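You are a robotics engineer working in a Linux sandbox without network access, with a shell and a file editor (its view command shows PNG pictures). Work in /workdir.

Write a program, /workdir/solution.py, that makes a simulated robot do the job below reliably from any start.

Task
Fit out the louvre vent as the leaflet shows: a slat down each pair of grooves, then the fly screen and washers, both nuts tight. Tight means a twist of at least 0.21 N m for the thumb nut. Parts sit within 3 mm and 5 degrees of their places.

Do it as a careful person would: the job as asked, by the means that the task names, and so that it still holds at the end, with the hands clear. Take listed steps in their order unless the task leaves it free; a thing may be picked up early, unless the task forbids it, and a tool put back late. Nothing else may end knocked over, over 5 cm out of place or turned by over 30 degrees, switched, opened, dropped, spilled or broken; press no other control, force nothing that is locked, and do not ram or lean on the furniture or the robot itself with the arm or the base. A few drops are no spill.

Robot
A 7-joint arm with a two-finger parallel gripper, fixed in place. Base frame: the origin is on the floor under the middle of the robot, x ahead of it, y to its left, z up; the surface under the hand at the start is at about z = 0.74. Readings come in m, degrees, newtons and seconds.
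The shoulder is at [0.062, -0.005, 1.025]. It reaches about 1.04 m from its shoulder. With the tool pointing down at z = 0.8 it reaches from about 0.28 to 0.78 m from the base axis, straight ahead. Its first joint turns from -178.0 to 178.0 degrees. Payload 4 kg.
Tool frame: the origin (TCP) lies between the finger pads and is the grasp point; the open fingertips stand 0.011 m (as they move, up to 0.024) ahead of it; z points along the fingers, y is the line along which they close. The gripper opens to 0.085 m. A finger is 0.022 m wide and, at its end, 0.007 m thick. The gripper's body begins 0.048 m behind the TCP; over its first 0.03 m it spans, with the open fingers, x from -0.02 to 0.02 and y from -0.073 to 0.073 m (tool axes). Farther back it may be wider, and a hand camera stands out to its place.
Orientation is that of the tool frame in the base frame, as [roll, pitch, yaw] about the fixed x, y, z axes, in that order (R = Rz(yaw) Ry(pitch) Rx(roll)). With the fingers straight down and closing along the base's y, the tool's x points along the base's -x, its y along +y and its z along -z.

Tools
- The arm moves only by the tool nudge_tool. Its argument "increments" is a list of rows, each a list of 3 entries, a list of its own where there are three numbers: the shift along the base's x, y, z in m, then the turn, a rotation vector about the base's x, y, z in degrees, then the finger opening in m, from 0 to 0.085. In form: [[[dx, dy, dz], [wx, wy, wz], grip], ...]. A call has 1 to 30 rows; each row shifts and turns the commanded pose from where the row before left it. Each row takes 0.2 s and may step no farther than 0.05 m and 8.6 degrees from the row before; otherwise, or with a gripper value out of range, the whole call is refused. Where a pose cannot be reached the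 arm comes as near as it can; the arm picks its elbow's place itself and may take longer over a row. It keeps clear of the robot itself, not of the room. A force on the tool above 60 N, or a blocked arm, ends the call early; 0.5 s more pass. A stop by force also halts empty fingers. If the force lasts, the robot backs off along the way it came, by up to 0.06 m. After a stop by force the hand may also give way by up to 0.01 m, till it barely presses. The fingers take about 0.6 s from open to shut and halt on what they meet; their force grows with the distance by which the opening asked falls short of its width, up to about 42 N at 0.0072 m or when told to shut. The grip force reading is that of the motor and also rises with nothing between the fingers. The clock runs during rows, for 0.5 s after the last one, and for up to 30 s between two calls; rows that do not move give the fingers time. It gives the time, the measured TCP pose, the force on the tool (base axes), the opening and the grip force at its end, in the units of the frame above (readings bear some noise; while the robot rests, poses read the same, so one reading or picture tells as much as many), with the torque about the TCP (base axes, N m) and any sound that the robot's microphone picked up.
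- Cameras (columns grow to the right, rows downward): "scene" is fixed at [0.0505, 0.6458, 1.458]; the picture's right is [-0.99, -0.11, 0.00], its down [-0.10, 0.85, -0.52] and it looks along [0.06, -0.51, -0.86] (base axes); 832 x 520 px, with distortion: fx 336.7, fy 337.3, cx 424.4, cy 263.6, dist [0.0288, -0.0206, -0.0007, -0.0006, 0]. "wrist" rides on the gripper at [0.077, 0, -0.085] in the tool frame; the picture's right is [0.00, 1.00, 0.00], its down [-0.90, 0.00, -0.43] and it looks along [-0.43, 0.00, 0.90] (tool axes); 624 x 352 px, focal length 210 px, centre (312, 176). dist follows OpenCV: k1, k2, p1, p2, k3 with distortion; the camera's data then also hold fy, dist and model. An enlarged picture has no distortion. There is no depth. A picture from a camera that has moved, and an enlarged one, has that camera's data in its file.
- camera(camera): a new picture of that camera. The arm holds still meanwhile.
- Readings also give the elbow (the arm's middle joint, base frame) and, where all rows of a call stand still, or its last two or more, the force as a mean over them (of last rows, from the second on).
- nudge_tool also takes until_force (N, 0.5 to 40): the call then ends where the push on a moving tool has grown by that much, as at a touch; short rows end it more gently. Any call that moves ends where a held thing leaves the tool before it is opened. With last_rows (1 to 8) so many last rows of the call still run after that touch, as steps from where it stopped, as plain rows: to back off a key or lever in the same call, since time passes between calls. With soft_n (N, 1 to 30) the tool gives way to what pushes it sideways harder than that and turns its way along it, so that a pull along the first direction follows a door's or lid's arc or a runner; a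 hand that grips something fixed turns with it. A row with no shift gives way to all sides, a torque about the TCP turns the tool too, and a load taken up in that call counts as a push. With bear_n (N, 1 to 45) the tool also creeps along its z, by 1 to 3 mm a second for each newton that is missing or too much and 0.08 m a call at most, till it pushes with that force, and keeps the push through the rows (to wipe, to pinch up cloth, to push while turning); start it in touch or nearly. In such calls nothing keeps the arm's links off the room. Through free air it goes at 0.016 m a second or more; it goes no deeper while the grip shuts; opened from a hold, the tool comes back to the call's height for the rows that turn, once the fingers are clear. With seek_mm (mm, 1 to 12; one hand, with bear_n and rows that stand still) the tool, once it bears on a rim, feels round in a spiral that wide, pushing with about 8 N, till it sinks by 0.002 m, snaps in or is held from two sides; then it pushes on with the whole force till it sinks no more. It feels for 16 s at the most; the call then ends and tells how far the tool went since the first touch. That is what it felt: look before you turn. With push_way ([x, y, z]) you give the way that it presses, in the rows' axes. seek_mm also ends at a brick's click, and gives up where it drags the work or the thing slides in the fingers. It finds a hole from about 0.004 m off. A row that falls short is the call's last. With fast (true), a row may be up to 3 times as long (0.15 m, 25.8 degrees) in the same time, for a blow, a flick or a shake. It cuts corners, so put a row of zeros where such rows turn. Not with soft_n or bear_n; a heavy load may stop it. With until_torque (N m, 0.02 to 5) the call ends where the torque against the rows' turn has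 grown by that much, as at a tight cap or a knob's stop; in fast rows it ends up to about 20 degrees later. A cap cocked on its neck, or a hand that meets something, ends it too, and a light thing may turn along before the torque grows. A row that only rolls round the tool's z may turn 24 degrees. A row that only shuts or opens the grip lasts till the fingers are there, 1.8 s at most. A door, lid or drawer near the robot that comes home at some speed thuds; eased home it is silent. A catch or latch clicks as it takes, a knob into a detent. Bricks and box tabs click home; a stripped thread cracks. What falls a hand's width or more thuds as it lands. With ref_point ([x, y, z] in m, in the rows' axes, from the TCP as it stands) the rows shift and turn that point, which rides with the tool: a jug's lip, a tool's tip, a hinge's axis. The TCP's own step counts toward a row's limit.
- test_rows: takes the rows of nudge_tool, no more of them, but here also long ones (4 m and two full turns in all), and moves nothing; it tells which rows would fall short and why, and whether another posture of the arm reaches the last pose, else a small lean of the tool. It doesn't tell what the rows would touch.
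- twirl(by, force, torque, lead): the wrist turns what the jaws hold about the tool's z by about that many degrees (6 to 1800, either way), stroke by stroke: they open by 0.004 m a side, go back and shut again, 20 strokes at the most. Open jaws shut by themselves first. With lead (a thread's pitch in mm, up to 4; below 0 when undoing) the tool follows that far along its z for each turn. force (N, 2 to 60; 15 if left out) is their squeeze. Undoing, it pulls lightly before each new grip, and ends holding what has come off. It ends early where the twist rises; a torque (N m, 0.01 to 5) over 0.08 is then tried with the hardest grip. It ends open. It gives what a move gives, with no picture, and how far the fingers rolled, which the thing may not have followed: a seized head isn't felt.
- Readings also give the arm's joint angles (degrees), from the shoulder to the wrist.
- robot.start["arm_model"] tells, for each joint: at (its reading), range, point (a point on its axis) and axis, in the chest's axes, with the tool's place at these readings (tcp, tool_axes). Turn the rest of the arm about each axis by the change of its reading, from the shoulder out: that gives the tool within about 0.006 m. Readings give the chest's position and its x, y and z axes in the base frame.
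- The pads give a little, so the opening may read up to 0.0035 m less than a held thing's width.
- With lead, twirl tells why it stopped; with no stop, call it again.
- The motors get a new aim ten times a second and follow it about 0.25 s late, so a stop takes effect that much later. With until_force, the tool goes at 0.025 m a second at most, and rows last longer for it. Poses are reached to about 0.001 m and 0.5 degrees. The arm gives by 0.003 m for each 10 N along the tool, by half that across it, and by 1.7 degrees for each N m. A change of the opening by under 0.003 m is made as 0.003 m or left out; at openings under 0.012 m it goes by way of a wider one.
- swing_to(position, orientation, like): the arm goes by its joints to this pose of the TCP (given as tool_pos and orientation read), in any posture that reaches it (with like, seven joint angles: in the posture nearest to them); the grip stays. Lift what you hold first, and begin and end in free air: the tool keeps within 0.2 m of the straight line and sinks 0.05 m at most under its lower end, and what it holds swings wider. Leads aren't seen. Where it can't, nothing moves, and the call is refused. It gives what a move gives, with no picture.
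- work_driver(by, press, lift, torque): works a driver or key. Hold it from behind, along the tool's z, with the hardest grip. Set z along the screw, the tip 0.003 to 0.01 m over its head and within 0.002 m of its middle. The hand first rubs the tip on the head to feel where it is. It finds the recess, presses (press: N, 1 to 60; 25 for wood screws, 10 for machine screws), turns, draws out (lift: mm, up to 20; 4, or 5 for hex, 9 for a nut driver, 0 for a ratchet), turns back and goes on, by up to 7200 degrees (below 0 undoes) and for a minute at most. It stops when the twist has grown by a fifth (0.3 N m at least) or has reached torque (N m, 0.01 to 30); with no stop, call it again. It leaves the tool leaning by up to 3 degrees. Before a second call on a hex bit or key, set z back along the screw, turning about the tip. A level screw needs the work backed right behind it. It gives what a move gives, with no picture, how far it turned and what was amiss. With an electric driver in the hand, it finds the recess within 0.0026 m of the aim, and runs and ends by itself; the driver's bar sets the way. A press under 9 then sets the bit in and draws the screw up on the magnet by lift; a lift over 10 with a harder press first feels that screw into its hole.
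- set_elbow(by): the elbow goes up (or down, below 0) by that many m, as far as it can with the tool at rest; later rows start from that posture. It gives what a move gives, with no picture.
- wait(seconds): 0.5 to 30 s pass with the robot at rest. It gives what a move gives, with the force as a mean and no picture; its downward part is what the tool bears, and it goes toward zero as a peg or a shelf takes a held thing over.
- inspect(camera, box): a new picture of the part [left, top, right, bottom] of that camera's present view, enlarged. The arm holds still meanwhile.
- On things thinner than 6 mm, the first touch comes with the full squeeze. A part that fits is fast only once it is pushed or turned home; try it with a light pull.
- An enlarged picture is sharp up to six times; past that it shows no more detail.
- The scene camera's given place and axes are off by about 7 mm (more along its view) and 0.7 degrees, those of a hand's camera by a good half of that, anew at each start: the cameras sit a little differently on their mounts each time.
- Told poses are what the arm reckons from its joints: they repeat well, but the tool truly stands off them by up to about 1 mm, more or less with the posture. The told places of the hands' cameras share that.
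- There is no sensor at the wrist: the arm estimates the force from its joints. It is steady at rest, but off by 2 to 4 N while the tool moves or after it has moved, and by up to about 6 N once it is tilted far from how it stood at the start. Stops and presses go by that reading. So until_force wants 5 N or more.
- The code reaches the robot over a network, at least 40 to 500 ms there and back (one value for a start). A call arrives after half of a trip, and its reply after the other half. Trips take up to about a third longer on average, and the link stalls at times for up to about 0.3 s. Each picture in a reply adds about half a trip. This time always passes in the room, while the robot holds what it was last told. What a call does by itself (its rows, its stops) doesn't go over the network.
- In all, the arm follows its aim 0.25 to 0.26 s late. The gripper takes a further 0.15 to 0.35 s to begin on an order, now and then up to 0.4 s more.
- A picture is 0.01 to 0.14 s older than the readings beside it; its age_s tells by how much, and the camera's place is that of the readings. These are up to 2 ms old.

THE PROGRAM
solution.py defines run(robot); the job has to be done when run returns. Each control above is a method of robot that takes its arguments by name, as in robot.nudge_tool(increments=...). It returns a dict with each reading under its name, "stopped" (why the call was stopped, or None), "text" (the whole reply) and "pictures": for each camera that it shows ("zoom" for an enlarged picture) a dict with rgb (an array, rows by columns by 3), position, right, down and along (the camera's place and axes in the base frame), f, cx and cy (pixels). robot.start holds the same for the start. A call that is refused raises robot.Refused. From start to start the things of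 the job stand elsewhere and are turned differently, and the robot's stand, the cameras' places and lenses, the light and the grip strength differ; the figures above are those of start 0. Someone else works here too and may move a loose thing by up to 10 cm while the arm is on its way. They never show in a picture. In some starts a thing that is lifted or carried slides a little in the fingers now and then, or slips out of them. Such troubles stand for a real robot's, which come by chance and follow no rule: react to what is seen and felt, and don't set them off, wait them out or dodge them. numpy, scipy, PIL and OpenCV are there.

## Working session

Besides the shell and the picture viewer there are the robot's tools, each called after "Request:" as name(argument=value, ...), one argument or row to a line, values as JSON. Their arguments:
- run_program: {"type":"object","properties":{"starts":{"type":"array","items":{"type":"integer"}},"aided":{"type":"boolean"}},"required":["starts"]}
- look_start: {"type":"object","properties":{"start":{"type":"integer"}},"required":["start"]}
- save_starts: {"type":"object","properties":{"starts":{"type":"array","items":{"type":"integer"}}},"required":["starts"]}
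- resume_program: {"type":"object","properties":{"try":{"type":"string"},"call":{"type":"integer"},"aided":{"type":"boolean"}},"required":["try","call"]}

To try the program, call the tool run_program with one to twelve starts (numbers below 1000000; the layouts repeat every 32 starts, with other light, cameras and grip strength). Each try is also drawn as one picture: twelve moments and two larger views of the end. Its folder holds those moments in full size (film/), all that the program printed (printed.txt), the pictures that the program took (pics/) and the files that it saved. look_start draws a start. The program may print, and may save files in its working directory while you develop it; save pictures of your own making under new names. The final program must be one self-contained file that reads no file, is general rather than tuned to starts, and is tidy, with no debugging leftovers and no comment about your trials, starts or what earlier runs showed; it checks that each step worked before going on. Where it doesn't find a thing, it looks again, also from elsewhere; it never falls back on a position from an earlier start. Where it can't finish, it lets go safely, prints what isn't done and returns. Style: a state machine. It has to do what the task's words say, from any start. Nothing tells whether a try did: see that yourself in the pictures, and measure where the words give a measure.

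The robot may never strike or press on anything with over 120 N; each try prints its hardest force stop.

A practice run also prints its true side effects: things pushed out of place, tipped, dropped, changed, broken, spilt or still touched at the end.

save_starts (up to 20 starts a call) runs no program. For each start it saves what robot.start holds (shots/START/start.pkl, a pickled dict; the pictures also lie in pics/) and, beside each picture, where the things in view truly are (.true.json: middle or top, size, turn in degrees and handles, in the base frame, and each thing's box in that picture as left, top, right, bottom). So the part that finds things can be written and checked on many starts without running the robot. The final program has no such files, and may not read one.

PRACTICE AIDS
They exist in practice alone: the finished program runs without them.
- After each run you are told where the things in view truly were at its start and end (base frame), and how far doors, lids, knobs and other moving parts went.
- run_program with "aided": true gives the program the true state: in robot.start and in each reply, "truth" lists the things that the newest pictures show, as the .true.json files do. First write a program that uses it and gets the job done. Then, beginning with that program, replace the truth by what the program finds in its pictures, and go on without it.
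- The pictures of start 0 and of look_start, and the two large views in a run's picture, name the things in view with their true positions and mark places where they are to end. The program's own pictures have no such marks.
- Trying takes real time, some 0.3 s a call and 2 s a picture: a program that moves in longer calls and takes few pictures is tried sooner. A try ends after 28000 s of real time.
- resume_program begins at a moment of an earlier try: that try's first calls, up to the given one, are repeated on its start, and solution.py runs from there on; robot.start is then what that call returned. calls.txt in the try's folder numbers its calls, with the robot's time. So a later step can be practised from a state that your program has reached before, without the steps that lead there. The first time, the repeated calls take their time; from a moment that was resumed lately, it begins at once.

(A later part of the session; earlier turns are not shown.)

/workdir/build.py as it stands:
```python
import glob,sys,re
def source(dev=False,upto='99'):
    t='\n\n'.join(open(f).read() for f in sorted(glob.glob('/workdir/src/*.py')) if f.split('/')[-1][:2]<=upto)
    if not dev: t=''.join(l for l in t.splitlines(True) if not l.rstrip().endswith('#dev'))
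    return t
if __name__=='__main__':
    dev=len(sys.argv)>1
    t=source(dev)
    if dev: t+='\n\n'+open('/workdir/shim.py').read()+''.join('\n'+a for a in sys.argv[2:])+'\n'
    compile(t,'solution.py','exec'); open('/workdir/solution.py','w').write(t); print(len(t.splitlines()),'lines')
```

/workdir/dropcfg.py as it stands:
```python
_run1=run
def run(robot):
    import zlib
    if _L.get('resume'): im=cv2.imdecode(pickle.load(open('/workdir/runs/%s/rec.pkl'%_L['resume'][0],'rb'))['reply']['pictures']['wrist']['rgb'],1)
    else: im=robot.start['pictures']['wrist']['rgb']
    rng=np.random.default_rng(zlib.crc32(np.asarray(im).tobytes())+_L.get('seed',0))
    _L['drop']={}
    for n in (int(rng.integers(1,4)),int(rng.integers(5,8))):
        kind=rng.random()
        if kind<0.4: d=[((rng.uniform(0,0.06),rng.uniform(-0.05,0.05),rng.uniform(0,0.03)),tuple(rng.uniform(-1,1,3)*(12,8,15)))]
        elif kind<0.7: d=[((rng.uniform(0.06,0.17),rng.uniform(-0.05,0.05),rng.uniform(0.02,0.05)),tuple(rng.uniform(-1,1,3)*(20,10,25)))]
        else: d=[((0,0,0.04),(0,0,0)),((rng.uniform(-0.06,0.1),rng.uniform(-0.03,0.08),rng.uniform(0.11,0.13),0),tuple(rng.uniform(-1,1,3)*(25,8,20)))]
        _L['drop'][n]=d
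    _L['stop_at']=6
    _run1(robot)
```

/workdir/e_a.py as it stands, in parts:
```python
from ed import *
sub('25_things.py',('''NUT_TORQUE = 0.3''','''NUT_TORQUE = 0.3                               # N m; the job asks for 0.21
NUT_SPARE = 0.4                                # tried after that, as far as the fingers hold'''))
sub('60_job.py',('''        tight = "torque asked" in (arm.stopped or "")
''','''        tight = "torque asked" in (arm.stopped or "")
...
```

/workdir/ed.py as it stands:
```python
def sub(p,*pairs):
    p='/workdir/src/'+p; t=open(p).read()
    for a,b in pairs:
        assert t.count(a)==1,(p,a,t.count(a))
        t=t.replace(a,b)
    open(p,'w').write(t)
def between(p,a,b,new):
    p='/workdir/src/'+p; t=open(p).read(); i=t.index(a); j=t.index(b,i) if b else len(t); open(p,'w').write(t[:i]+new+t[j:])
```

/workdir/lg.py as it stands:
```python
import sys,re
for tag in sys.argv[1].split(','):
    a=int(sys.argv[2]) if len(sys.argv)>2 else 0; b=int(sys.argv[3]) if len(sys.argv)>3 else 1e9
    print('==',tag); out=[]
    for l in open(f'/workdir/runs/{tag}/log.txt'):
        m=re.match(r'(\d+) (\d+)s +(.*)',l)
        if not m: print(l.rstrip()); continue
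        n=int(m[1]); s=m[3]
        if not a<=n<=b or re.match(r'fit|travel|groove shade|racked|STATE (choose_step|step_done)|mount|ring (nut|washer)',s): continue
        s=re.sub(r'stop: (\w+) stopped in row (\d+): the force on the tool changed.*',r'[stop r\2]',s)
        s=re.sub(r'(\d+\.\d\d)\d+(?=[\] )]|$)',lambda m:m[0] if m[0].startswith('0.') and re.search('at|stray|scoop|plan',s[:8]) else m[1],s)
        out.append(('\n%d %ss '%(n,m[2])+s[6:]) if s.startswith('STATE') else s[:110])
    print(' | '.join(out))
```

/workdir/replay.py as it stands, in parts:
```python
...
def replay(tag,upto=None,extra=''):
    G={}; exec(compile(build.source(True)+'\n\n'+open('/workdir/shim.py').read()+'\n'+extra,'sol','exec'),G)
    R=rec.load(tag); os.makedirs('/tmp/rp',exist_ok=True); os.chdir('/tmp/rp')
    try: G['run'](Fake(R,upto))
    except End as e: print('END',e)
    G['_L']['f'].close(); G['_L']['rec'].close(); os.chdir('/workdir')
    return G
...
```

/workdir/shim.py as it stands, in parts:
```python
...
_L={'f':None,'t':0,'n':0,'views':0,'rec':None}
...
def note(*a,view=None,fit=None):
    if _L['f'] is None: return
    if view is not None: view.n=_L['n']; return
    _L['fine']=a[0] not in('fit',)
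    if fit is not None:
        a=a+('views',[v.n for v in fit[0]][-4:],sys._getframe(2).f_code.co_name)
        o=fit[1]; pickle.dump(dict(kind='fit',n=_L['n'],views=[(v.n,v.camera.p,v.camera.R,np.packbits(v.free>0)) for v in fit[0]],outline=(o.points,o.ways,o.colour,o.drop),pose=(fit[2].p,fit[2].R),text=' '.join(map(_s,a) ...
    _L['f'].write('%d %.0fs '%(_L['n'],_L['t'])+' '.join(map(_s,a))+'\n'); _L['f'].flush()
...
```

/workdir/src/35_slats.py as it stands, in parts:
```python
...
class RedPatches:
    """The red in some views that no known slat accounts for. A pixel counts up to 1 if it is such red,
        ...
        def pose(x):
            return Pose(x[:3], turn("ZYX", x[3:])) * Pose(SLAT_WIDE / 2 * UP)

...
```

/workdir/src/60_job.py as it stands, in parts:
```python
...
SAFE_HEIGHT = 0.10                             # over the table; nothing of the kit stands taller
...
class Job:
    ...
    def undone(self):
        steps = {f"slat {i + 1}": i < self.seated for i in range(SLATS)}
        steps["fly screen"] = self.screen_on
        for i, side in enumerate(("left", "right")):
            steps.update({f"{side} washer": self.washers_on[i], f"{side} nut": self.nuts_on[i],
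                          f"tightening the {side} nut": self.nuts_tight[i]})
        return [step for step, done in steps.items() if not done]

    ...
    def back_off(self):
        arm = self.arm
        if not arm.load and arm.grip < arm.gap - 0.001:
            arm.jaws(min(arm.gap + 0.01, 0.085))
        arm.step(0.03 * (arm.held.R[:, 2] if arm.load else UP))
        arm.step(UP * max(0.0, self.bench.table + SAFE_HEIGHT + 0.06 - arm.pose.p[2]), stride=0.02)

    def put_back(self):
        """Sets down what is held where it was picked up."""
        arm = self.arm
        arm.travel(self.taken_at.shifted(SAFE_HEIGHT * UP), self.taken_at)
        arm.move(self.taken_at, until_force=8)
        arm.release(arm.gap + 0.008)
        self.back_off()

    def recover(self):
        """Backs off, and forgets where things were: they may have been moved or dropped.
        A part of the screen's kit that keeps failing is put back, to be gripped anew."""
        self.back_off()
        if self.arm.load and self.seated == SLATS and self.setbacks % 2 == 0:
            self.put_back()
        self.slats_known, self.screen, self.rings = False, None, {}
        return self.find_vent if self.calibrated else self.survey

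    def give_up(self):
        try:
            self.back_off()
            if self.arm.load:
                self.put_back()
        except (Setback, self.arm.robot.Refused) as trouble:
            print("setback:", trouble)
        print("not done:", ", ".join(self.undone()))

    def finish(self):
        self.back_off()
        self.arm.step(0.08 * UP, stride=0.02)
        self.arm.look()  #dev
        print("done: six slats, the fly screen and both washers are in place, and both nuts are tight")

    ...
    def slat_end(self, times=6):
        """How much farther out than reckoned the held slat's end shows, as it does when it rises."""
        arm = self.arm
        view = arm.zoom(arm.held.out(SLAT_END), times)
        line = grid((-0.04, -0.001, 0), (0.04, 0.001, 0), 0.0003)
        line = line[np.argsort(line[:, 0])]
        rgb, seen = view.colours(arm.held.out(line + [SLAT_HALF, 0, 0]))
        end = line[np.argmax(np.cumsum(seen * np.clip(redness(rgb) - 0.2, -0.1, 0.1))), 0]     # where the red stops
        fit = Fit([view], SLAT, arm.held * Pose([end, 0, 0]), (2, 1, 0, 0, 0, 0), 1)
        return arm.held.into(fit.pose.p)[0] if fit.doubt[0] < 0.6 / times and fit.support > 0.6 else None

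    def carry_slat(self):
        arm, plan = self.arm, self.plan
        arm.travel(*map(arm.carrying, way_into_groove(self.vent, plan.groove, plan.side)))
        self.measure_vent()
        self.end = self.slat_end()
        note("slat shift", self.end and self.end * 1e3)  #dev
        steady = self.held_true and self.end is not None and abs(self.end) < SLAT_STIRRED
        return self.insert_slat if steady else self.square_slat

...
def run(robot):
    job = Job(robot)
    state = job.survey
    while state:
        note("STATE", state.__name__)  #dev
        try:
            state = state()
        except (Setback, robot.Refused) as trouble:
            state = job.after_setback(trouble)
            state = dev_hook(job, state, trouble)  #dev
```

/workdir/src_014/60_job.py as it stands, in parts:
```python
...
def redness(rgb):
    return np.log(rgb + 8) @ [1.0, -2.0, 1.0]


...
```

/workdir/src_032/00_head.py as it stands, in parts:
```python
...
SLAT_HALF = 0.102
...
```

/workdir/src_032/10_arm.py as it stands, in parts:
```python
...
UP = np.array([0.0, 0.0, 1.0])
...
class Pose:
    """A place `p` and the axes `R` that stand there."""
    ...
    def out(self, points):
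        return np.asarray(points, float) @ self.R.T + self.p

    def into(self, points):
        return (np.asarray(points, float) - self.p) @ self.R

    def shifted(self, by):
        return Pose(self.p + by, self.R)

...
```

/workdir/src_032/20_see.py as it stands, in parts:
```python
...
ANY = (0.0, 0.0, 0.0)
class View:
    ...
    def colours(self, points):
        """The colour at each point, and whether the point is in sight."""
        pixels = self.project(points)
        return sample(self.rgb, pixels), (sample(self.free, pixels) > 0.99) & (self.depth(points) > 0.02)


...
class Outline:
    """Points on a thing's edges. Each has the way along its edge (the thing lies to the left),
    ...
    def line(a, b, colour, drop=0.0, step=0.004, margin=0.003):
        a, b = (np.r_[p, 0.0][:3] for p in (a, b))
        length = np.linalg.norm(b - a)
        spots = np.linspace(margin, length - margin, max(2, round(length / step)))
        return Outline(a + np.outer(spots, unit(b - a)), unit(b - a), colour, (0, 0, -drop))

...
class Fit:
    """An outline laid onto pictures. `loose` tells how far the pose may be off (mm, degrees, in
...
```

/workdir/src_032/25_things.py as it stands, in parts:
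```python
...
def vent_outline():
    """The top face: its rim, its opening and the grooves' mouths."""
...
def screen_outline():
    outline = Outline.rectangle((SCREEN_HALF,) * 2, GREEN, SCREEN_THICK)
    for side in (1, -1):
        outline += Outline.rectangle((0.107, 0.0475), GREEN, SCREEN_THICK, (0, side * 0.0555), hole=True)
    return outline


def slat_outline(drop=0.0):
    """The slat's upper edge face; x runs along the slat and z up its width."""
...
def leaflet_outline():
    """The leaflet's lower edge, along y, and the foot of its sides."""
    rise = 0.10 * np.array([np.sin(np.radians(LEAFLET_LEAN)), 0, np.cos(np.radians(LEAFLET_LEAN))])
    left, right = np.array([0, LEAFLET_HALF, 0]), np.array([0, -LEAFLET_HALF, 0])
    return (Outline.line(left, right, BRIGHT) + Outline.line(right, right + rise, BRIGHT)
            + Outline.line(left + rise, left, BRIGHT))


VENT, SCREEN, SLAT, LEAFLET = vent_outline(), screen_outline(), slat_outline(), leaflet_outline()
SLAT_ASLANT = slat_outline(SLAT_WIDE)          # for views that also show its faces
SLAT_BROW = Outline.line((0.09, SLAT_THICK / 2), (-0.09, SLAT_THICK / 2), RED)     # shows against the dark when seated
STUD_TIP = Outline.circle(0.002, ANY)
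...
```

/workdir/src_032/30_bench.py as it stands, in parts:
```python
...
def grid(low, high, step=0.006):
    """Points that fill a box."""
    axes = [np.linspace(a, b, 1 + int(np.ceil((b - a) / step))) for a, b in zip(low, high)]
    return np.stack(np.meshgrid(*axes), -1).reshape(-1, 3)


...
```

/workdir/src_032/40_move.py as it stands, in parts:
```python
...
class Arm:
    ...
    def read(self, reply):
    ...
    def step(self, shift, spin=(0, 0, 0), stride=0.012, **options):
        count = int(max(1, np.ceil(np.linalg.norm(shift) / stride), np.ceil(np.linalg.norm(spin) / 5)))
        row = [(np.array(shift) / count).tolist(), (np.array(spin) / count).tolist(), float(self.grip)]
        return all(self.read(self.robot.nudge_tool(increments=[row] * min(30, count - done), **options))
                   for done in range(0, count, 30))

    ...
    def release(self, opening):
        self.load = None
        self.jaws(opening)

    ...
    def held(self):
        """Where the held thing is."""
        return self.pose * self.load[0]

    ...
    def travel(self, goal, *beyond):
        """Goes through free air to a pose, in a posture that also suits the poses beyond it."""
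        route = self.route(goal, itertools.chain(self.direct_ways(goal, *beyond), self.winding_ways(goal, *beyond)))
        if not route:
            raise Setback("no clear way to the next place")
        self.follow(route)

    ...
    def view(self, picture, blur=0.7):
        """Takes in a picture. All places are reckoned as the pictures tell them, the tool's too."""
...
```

```bash
cd /workdir; sed -n 40,50p src/25_things.py; python - <<'E'
from ed import *
between('60_job.py','''        line = grid((-0.04, -0.001, 0), (0.04, 0.001, 0), 0.0003)''','''    def carry_slat(self):''','''        line = np.linspace([-0.04, 0, 0], [0.04, 0, 0], 268)
        strip = line[:, None] + np.linspace([SLAT_HALF, -0.001, 0], [SLAT_HALF, 0.001, 0], 8)
        rgb, seen = (values.mean(1) for values in view.colours(arm.held.out(strip)))
        red_stops = np.argmax(np.cumsum(seen * np.clip(redness(rgb) - 0.2, -0.1, 0.1)))
        shade_steps = 1 + np.argmax(np.linalg.norm(rgb[2:] - rgb[:-2], axis=1) * seen[2:] * seen[:-2])
        for end, outline in ((red_stops, SLAT), (shade_steps, SLAT_ON_RED)):
            fit = Fit([view], outline, arm.held * Pose(line[end]), (2, 1, 0, 0, 0, 0), 1)
            if fit.doubt[0] < 0.6 / times and fit.support > 0.6:
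                return arm.held.into(fit.pose.p)[0]
        return None

''')
sub('25_things.py',('''VENT, SCREEN, SLAT, LEAFLET = vent_outline(), screen_outline(), slat_outline(), leaflet_outline()
''','''VENT, SCREEN, SLAT, LEAFLET = vent_outline(), screen_outline(), slat_outline(), leaflet_outline()
SLAT_ON_RED = Outline(SLAT.points, SLAT.ways, ANY)         # with another slat behind it
'''))
E
grep -n "def slat_end" -A 20 src/60_job.py; cat replay.py | head -40
```

```text
VENT, SCREEN, SLAT, LEAFLET = vent_outline(), screen_outline(), slat_outline(), leaflet_outline()
SLAT_ASLANT = slat_outline(SLAT_WIDE)          # for views that also show its faces
SLAT_BROW = Outline.line((0.09, SLAT_THICK / 2), (-0.09, SLAT_THICK / 2), RED)     # shows against the dark when seated
STUD_TIP = Outline.circle(0.002, ANY)
LEVEL = (10, 10, 0, 0, 0, 4)                   # a thing that lies level may be off in plan only
VENT_RIM = Outline.rectangle(VENT_OUTER, BRIGHT, VENT_HEIGHT)
SCREEN_HOLES = (Outline.circle(0.00375, BRIGHT, centre=(0, STUD_V[0], 0), hole=True)
                + Outline.circle(0.00375, BRIGHT, centre=(0, STUD_V[1], 0), hole=True))


class Ring:
406:    def slat_end(self, times=6):
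407-        """How much farther out than reckoned the held slat's end shows, as it does when it rises."""
408-        arm = self.arm
409-        view = arm.zoom(arm.held.out(SLAT_END), times)
410-        line = np.linspace([-0.04, 0, 0], [0.04, 0, 0], 268)
411-        strip = line[:, None] + np.linspace([SLAT_HALF, -0.001, 0], [SLAT_HALF, 0.001, 0], 8)
412-        rgb, seen = (values.mean(1) for values in view.colours(arm.held.out(strip)))
413-        red_stops = np.argmax(np.cumsum(seen * np.clip(redness(rgb) - 0.2, -0.1, 0.1)))
414-        shade_steps = 1 + np.argmax(np.linalg.norm(rgb[2:] - rgb[:-2], axis=1) * seen[2:] * seen[:-2])
415-        for end, outline in ((red_stops, SLAT), (shade_steps, SLAT_ON_RED)):
416-            fit = Fit([view], outline, arm.held * Pose(line[end]), (2, 1, 0, 0, 0, 0), 1)
417-            if fit.doubt[0] < 0.6 / times and fit.support > 0.6:
418-                return arm.held.into(fit.pose.p)[0]
419-        return None
420-
421-    def carry_slat(self):
422-        arm, plan = self.arm, self.plan
423-        arm.travel(*map(arm.carrying, way_into_groove(self.vent, plan.groove, plan.side)))
424-        self.measure_vent()
425-        self.end = self.slat_end()
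426-        note("slat shift", self.end and self.end * 1e3)  #dev
"""replays a run's replies into the present source; drops into the handler on divergence"""
import sys,pickle,cv2,numpy as np,build,rec,os
class End(BaseException): pass
class Fake:
    class Refused(Exception): pass
    def __init__(s,R,upto=None):
        s.R=[r for r in R if r['kind'] in('call','refused')]; s.i=1; s.start=s.dec(s.R[0]); s.upto=upto
    def dec(s,r):
        d=dict(r['reply']); d['pictures']={c:dict(p,rgb=cv2.imdecode(p['rgb'],1)) for c,p in d['pictures'].items()}; return d
    def __getattr__(s,name):
        def call(**kw):
            if s.i>=len(s.R): raise End('end of record at %s'%name)
            r=s.R[s.i]; s.i+=1
            if s.upto and r['n']>s.upto: raise End('upto')
            if r['name']!=name: raise End('diverged at %d: %s instead of %s'%(r['n'],name,r['name']))
            if r['kind']=='refused': raise s.Refused(r['text'])
            return s.dec(r)
        return call
def replay(tag,upto=None,extra=''):
    G={}; exec(compile(build.source(True)+'\n\n'+open('/workdir/shim.py').read()+'\n'+extra,'sol','exec'),G)
    R=rec.load(tag); os.makedirs('/tmp/rp',exist_ok=True); os.chdir('/tmp/rp')
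    try: G['run'](Fake(R,upto))
    except End as e: print('END',e)
    G['_L']['f'].close(); G['_L']['rec'].close(); os.chdir('/workdir')
    return G
if __name__=='__main__':
    replay(sys.argv[1],int(sys.argv[2]) if len(sys.argv)>2 else None)
```

```bash
cd /workdir; cat > t44.py <<'E'
from replay import *
extra=open('/workdir/dropcfg.py').read()+'''
_ns=dict(globals()); exec(open('/workdir/src_032/35_slats.py').read(),_ns)
_new_stray=RedPatches.stray_slat
RedPatches.stray_slat=lambda s,*a: (_ns['RedPatches'].stray_slat if _L['n']<=562 else _new_stray)(s,*a)
'''
replay('034_start103',760,extra)
E
time python t44.py; grep -E "slat shift|squared|CRASH" /tmp/rp/log.txt | tail -8;  tail -5 /tmp/rp/log.txt
```

```text
setback: the part slipped out of the fingers
setback: slipped (test)
setback: the fallen slat could not be gripped, and has been pushed along
setback: slipped (test)
END diverged at 753: nudge_tool instead of swing_to
523 1277s squared [-0.4820 0.0000 7.20] [-0.0000 -0.6118 -0.0000]
531 1288s squared [-0.4602 -0.0000 1.20] [0.0000 -0.1242 -0.0000]
536 1297s slat shift 0.0581
724 1815s slat shift 4.09
736 1846s squared [-0.4760 0.0000 -0.2391] [-0.0000 -0.6193 0.0000]
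741 1854s slat shift -14.10
747 1866s squared [-0.6949 0.0000 0.3489] [-0.0000 -1.03 0.0000]
752 1874s slat shift -0.0612
751 1874s fit [-0.03 0.13 0.05 0.00 0.00 0.01] sup 1.00 257 doubt [0.07 0.25 0.18 0.00 0.00 0.05] views (751) measure_vent
752 1874s fit [-0.00 -0.18 0.00 0.00 0.00 0.00] sup 0.55 21 doubt [2.00 0.04 0.00 0.00 0.00 0.00] views (752) slat_end
752 1874s fit [0.09 -0.21 0.00 0.00 0.00 0.00] sup 1.00 30 doubt [0.07 0.03 0.00 0.00 0.00 0.00] views (752) slat_end
752 1874s slat shift -0.0612
752 1874s STATE insert_slat
real	3m28.261s
user	3m27.401s
sys	0m0.815s
```

```bash
cd /workdir; grep -E "^(724|741) " /tmp/rp/log.txt | cut -c1-160; python rec.py 034_start103 741 752 763 774 -raw
```

```text
724 1815s fit [0.00 -0.07 0.00 0.00 0.00 0.00] sup 0.61 22 doubt [2.00 0.04 0.00 0.00 0.00 0.00] views (724) slat_end
724 1815s fit [0.04 -0.10 0.00 0.00 0.00 0.00] sup 1.00 32 doubt [0.07 0.04 0.00 0.00 0.00 0.00] views (724) slat_end
724 1815s slat shift 4.09
724 1815s STATE square_slat
741 1854s fit [-0.00 -0.42 0.00 0.00 0.00 0.00] sup 0.17 6 doubt [2.00 0.06 0.00 0.00 0.00 0.00] views (741) slat_end
741 1854s fit [-0.16 -0.00 0.00 0.00 0.00 0.00] sup 0.75 18 doubt [0.08 0.05 0.00 0.00 0.00 0.00] views (741) slat_end
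741 1854s slat shift -14.10
741 1854s STATE square_slat
```

View /workdir/v1.png

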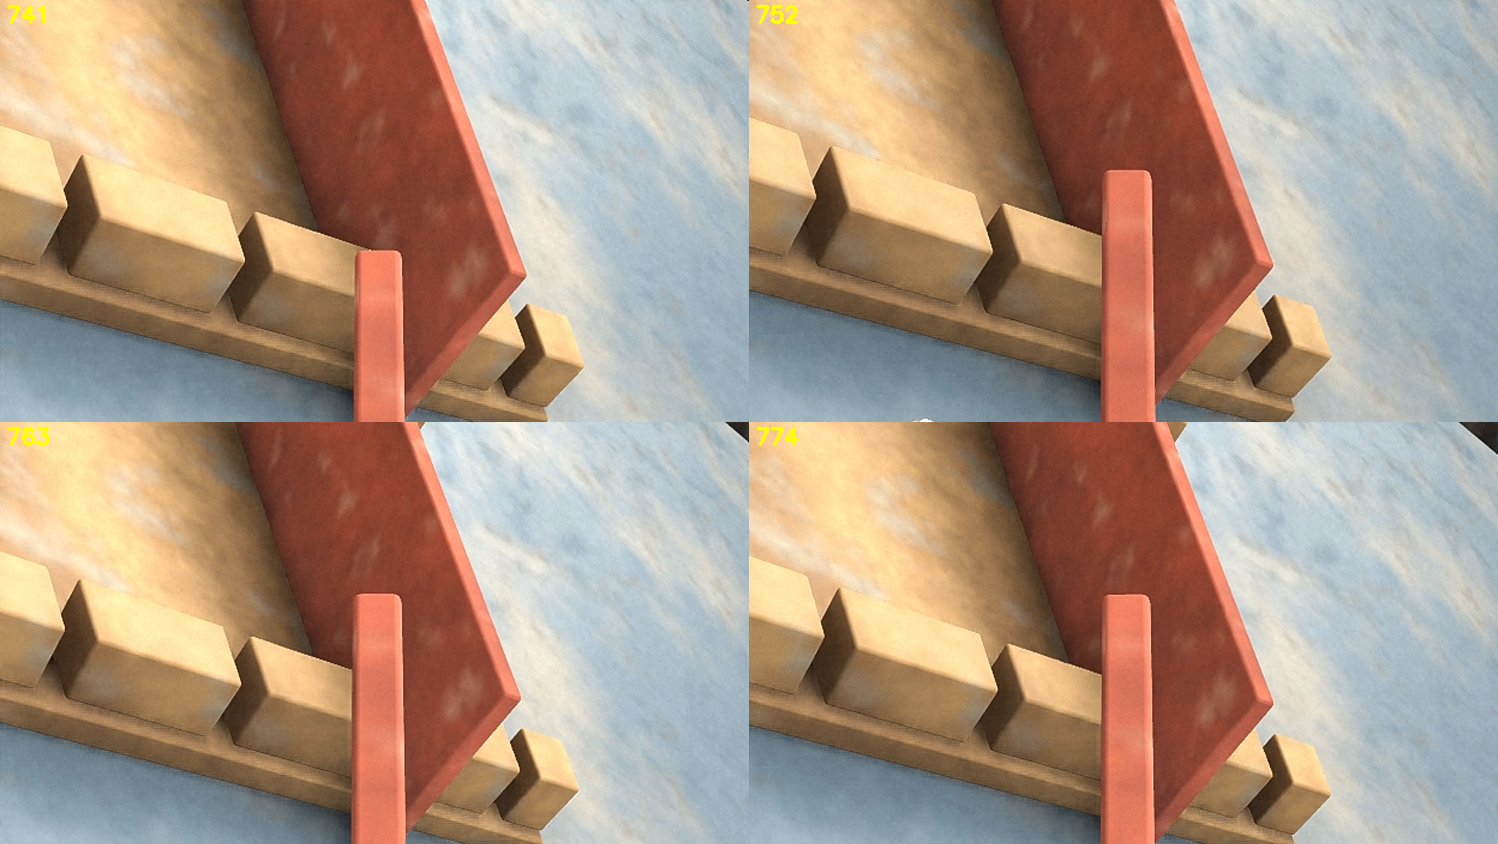

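```bash
cd /workdir; python - <<'E'
from ed import *
between('60_job.py','''    def put_back(self):''','''    def recover(self):''','''    def set_down(self):
        """Lowers what is held till it rests on something, and lets it go."""
        arm = self.arm
        arm.step(UP * (self.taken_at.p[2] - arm.pose.p[2]), until_force=8)
        arm.release(arm.gap + 0.008)
        self.back_off()

    def put_back(self):
        """Sets down what is held where it was picked up."""
        self.arm.travel(self.taken_at.shifted(SAFE_HEIGHT * UP), self.taken_at)
        self.set_down()

''')
between('60_job.py','''    def give_up(self):''','''    def finish(self):''','''    def give_up(self):
        for let_go in (self.put_back, self.set_down):
            try:
                self.back_off()
                if self.arm.load:
                    let_go()
            except Exception as trouble:
                print("setback:", trouble)
        print("not done:", ", ".join(self.undone()))

''')
sub('60_job.py',('''        except (Setback, robot.Refused) as trouble:
''','''        except Exception as trouble:           # a Setback, a refused call, or a picture that cannot be measured
            note("TB", traceback.format_exc()) if not isinstance(trouble, (Setback, robot.Refused)) else None  #dev
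'''))
E
python build.py dev "_L['resume']=('032_start109',353)" "$(cat dropcfg.py)" "$(cat oldstray.py)" "TRIES=5"; grep -c REFUSED runs/032_start109/log.txt
```

```text
2097 lines
0
```

Request:
resume_program(
  try="032_start109",
  call=353,
  aided=true,
)

```text
start 109: the program ran to its end; ended at 1091 s after 184 calls; force stops 0; side effects: none; picture: runs/035_start109/film.png
truly, at the start (base frame, m): louvre slat middle [0.313, 0.432, 0.775], turned -66.0 degrees; louvre slat middle [0.355, 0.45, 0.775], turned -66.0 degrees; louvre slat middle [0.397, 0.468, 0.775], turned -66.0 degrees; louvre slat middle [0.439, 0.487, 0.775], turned -66.0 degrees; louvre slat middle [0.481, 0.505, 0.775], turned -66.0 degrees; louvre slat middle [0.524, 0.523, 0.775], turned -66.0 degrees; fly screen middle [0.406, -0.255, 0.755], turned -69.0 degrees; rubber washer middle [0.634, 0.197, 0.744], turned 175.0 degrees; rubber washer middle [0.604, -0.168, 0.744], turned 160.0 degrees; thumb nut middle [0.628, -0.288, 0.748], turned 117.0 degrees; thumb nut middle [0.616, -0.1, 0.748], turned 42.0 degrees; louvre frame middle [0.45, 0.15, 0.782], turned -90.0 degrees
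truly, at the end (base frame, m): louvre slat middle [0.365, 0.151, 0.77], turned 90.0 degrees; louvre slat middle [0.399, 0.151, 0.77], turned -90.0 degrees; louvre slat middle [0.433, 0.151, 0.77], turned 90.0 degrees; louvre slat middle [0.467, 0.151, 0.77], turned 90.0 degrees; louvre slat middle [0.501, 0.151, 0.77], turned -90.0 degrees; louvre slat middle [0.535, 0.149, 0.77], turned 90.0 degrees; fly screen middle [0.406, -0.255, 0.755], turned -69.0 degrees; rubber washer middle [0.634, 0.197, 0.744], turned 175.0 degrees; rubber washer middle [0.604, -0.168, 0.744], turned 160.0 degrees; thumb nut middle [0.628, -0.288, 0.748], turned 117.0 degrees; thumb nut middle [0.616, -0.1, 0.748], turned 42.0 degrees; louvre frame middle [0.45, 0.15, 0.782], turned -90.0 degrees; leaflet middle [0.8, 0.096, 0.873], turned -95.0 degrees; slat rack middle [0.418, 0.477, 0.753], turned -66.0 degrees
setback: slipped (test)
setback: slipped (test)
```

```bash
cd /workdir; python lg.py 035_start109 350 900 | cut -c1-330
```

```text
== 035_start109

353 702s find_slats | hidden () | red at [0.4240 0.1779 0.7702] 0.1195 | stray [0.4160 0.1611 0.8031 101.20 -6.92 102.98] -2237.75 0.0894 0.0001 | slats 1 1 | 
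382 811s choose_slat | plan 4 slat loose 1 (50 0.0550 0.0160 -40.00 0.0300 24.05 18.55) | 
382 811s take_stray | scoop 0.0076 [12.60 -0.1000 8.60] | scoop 0.0059 [0.3000 1.10 -2.80] | 
396 854s carry_slat | slat shift -1.16 | 
399 857s square_slat | touch [0.91 -0.03 3.15] [1.30 -0.60 0.90] | press [-0.25 -1.37 -5.54] [0.86 -1.19 -0.00] [-1.20 1.80 14.60] | squared [1.47 -0.00 -6.94] [0.00 -1.19 0.00] | press [-1.74 -1.16 -0.34] [1.35 -0.19 -0.22] [-3.20 -0.20 15.80] | squared [0.07 -0.00 0.81] [0.00 -0.15 0.00] | 
419 902s carry_slat | slat shift -0.0004 | 
422 905s insert_slat | enter -0.04 0.00 at 3.76 rise 2.69 tip 1.74 [-2.10 0.50 2.00] | 
433 919s square_slat | touch [0.00 0.99 2.06] [0.70 0.30 0.00] | press [0.39 0.58 -0.05] [0.02 0.28 -0.10] [-1.60 0.20 16.30] | squared [-0.35 0.00 1.13] [-0.00 0.12 -0.00] | 
440 932s carry_slat | slat shift -0.0959 | 
444 936s insert_slat | enter -0.74 0.00 at 5.62 rise -0.08 tip 0.33 [0.10 0.10 -1.10] | enter -0.74 0.03 at 30.25 rise -0.14 tip 0.33 [0.30 0.70 -0.70] | 
460 955s check_slat | height 4 0.33 | 
463 959s choose_slat | plan 5 slat loose 0 (20 -0.0050 0.0300 0 0.0360 35.81 104.97) | 
463 959s take_slat | 
484 999s carry_slat | slat shift -0.0451 | 
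489 1010s insert_slat | enter -0.37 0.00 at 4.17 rise -0.28 tip -1.16 [-2.60 1.20 5.20] | 
501 1025s square_slat | touch [0.33 0.65 2.47] [1.60 0.90 0.20] | press [-0.28 0.81 -1.77] [0.28 -0.51 -0.28] [-3.00 0.50 14.40] | squared [1.07 0.00 -0.22] [-0.00 -0.31 -0.00] | 
513 1059s carry_slat | slat shift 0.0369 | 
517 1064s insert_slat | enter 0.32 0.00 at 5.77 rise -0.02 tip 0.33 [-0.60 1.30 0.90] | enter 0.32 0.03 at 36.25 rise -0.03 tip 0.47 [-2.00 1.70 1.20] | 
533 1084s check_slat | height 5 0.58 | END real 443.57 cpu 88.96
```

```bash
cd /workdir; cp -r src src_035; python build.py dev
```

```text
2077 lines
```

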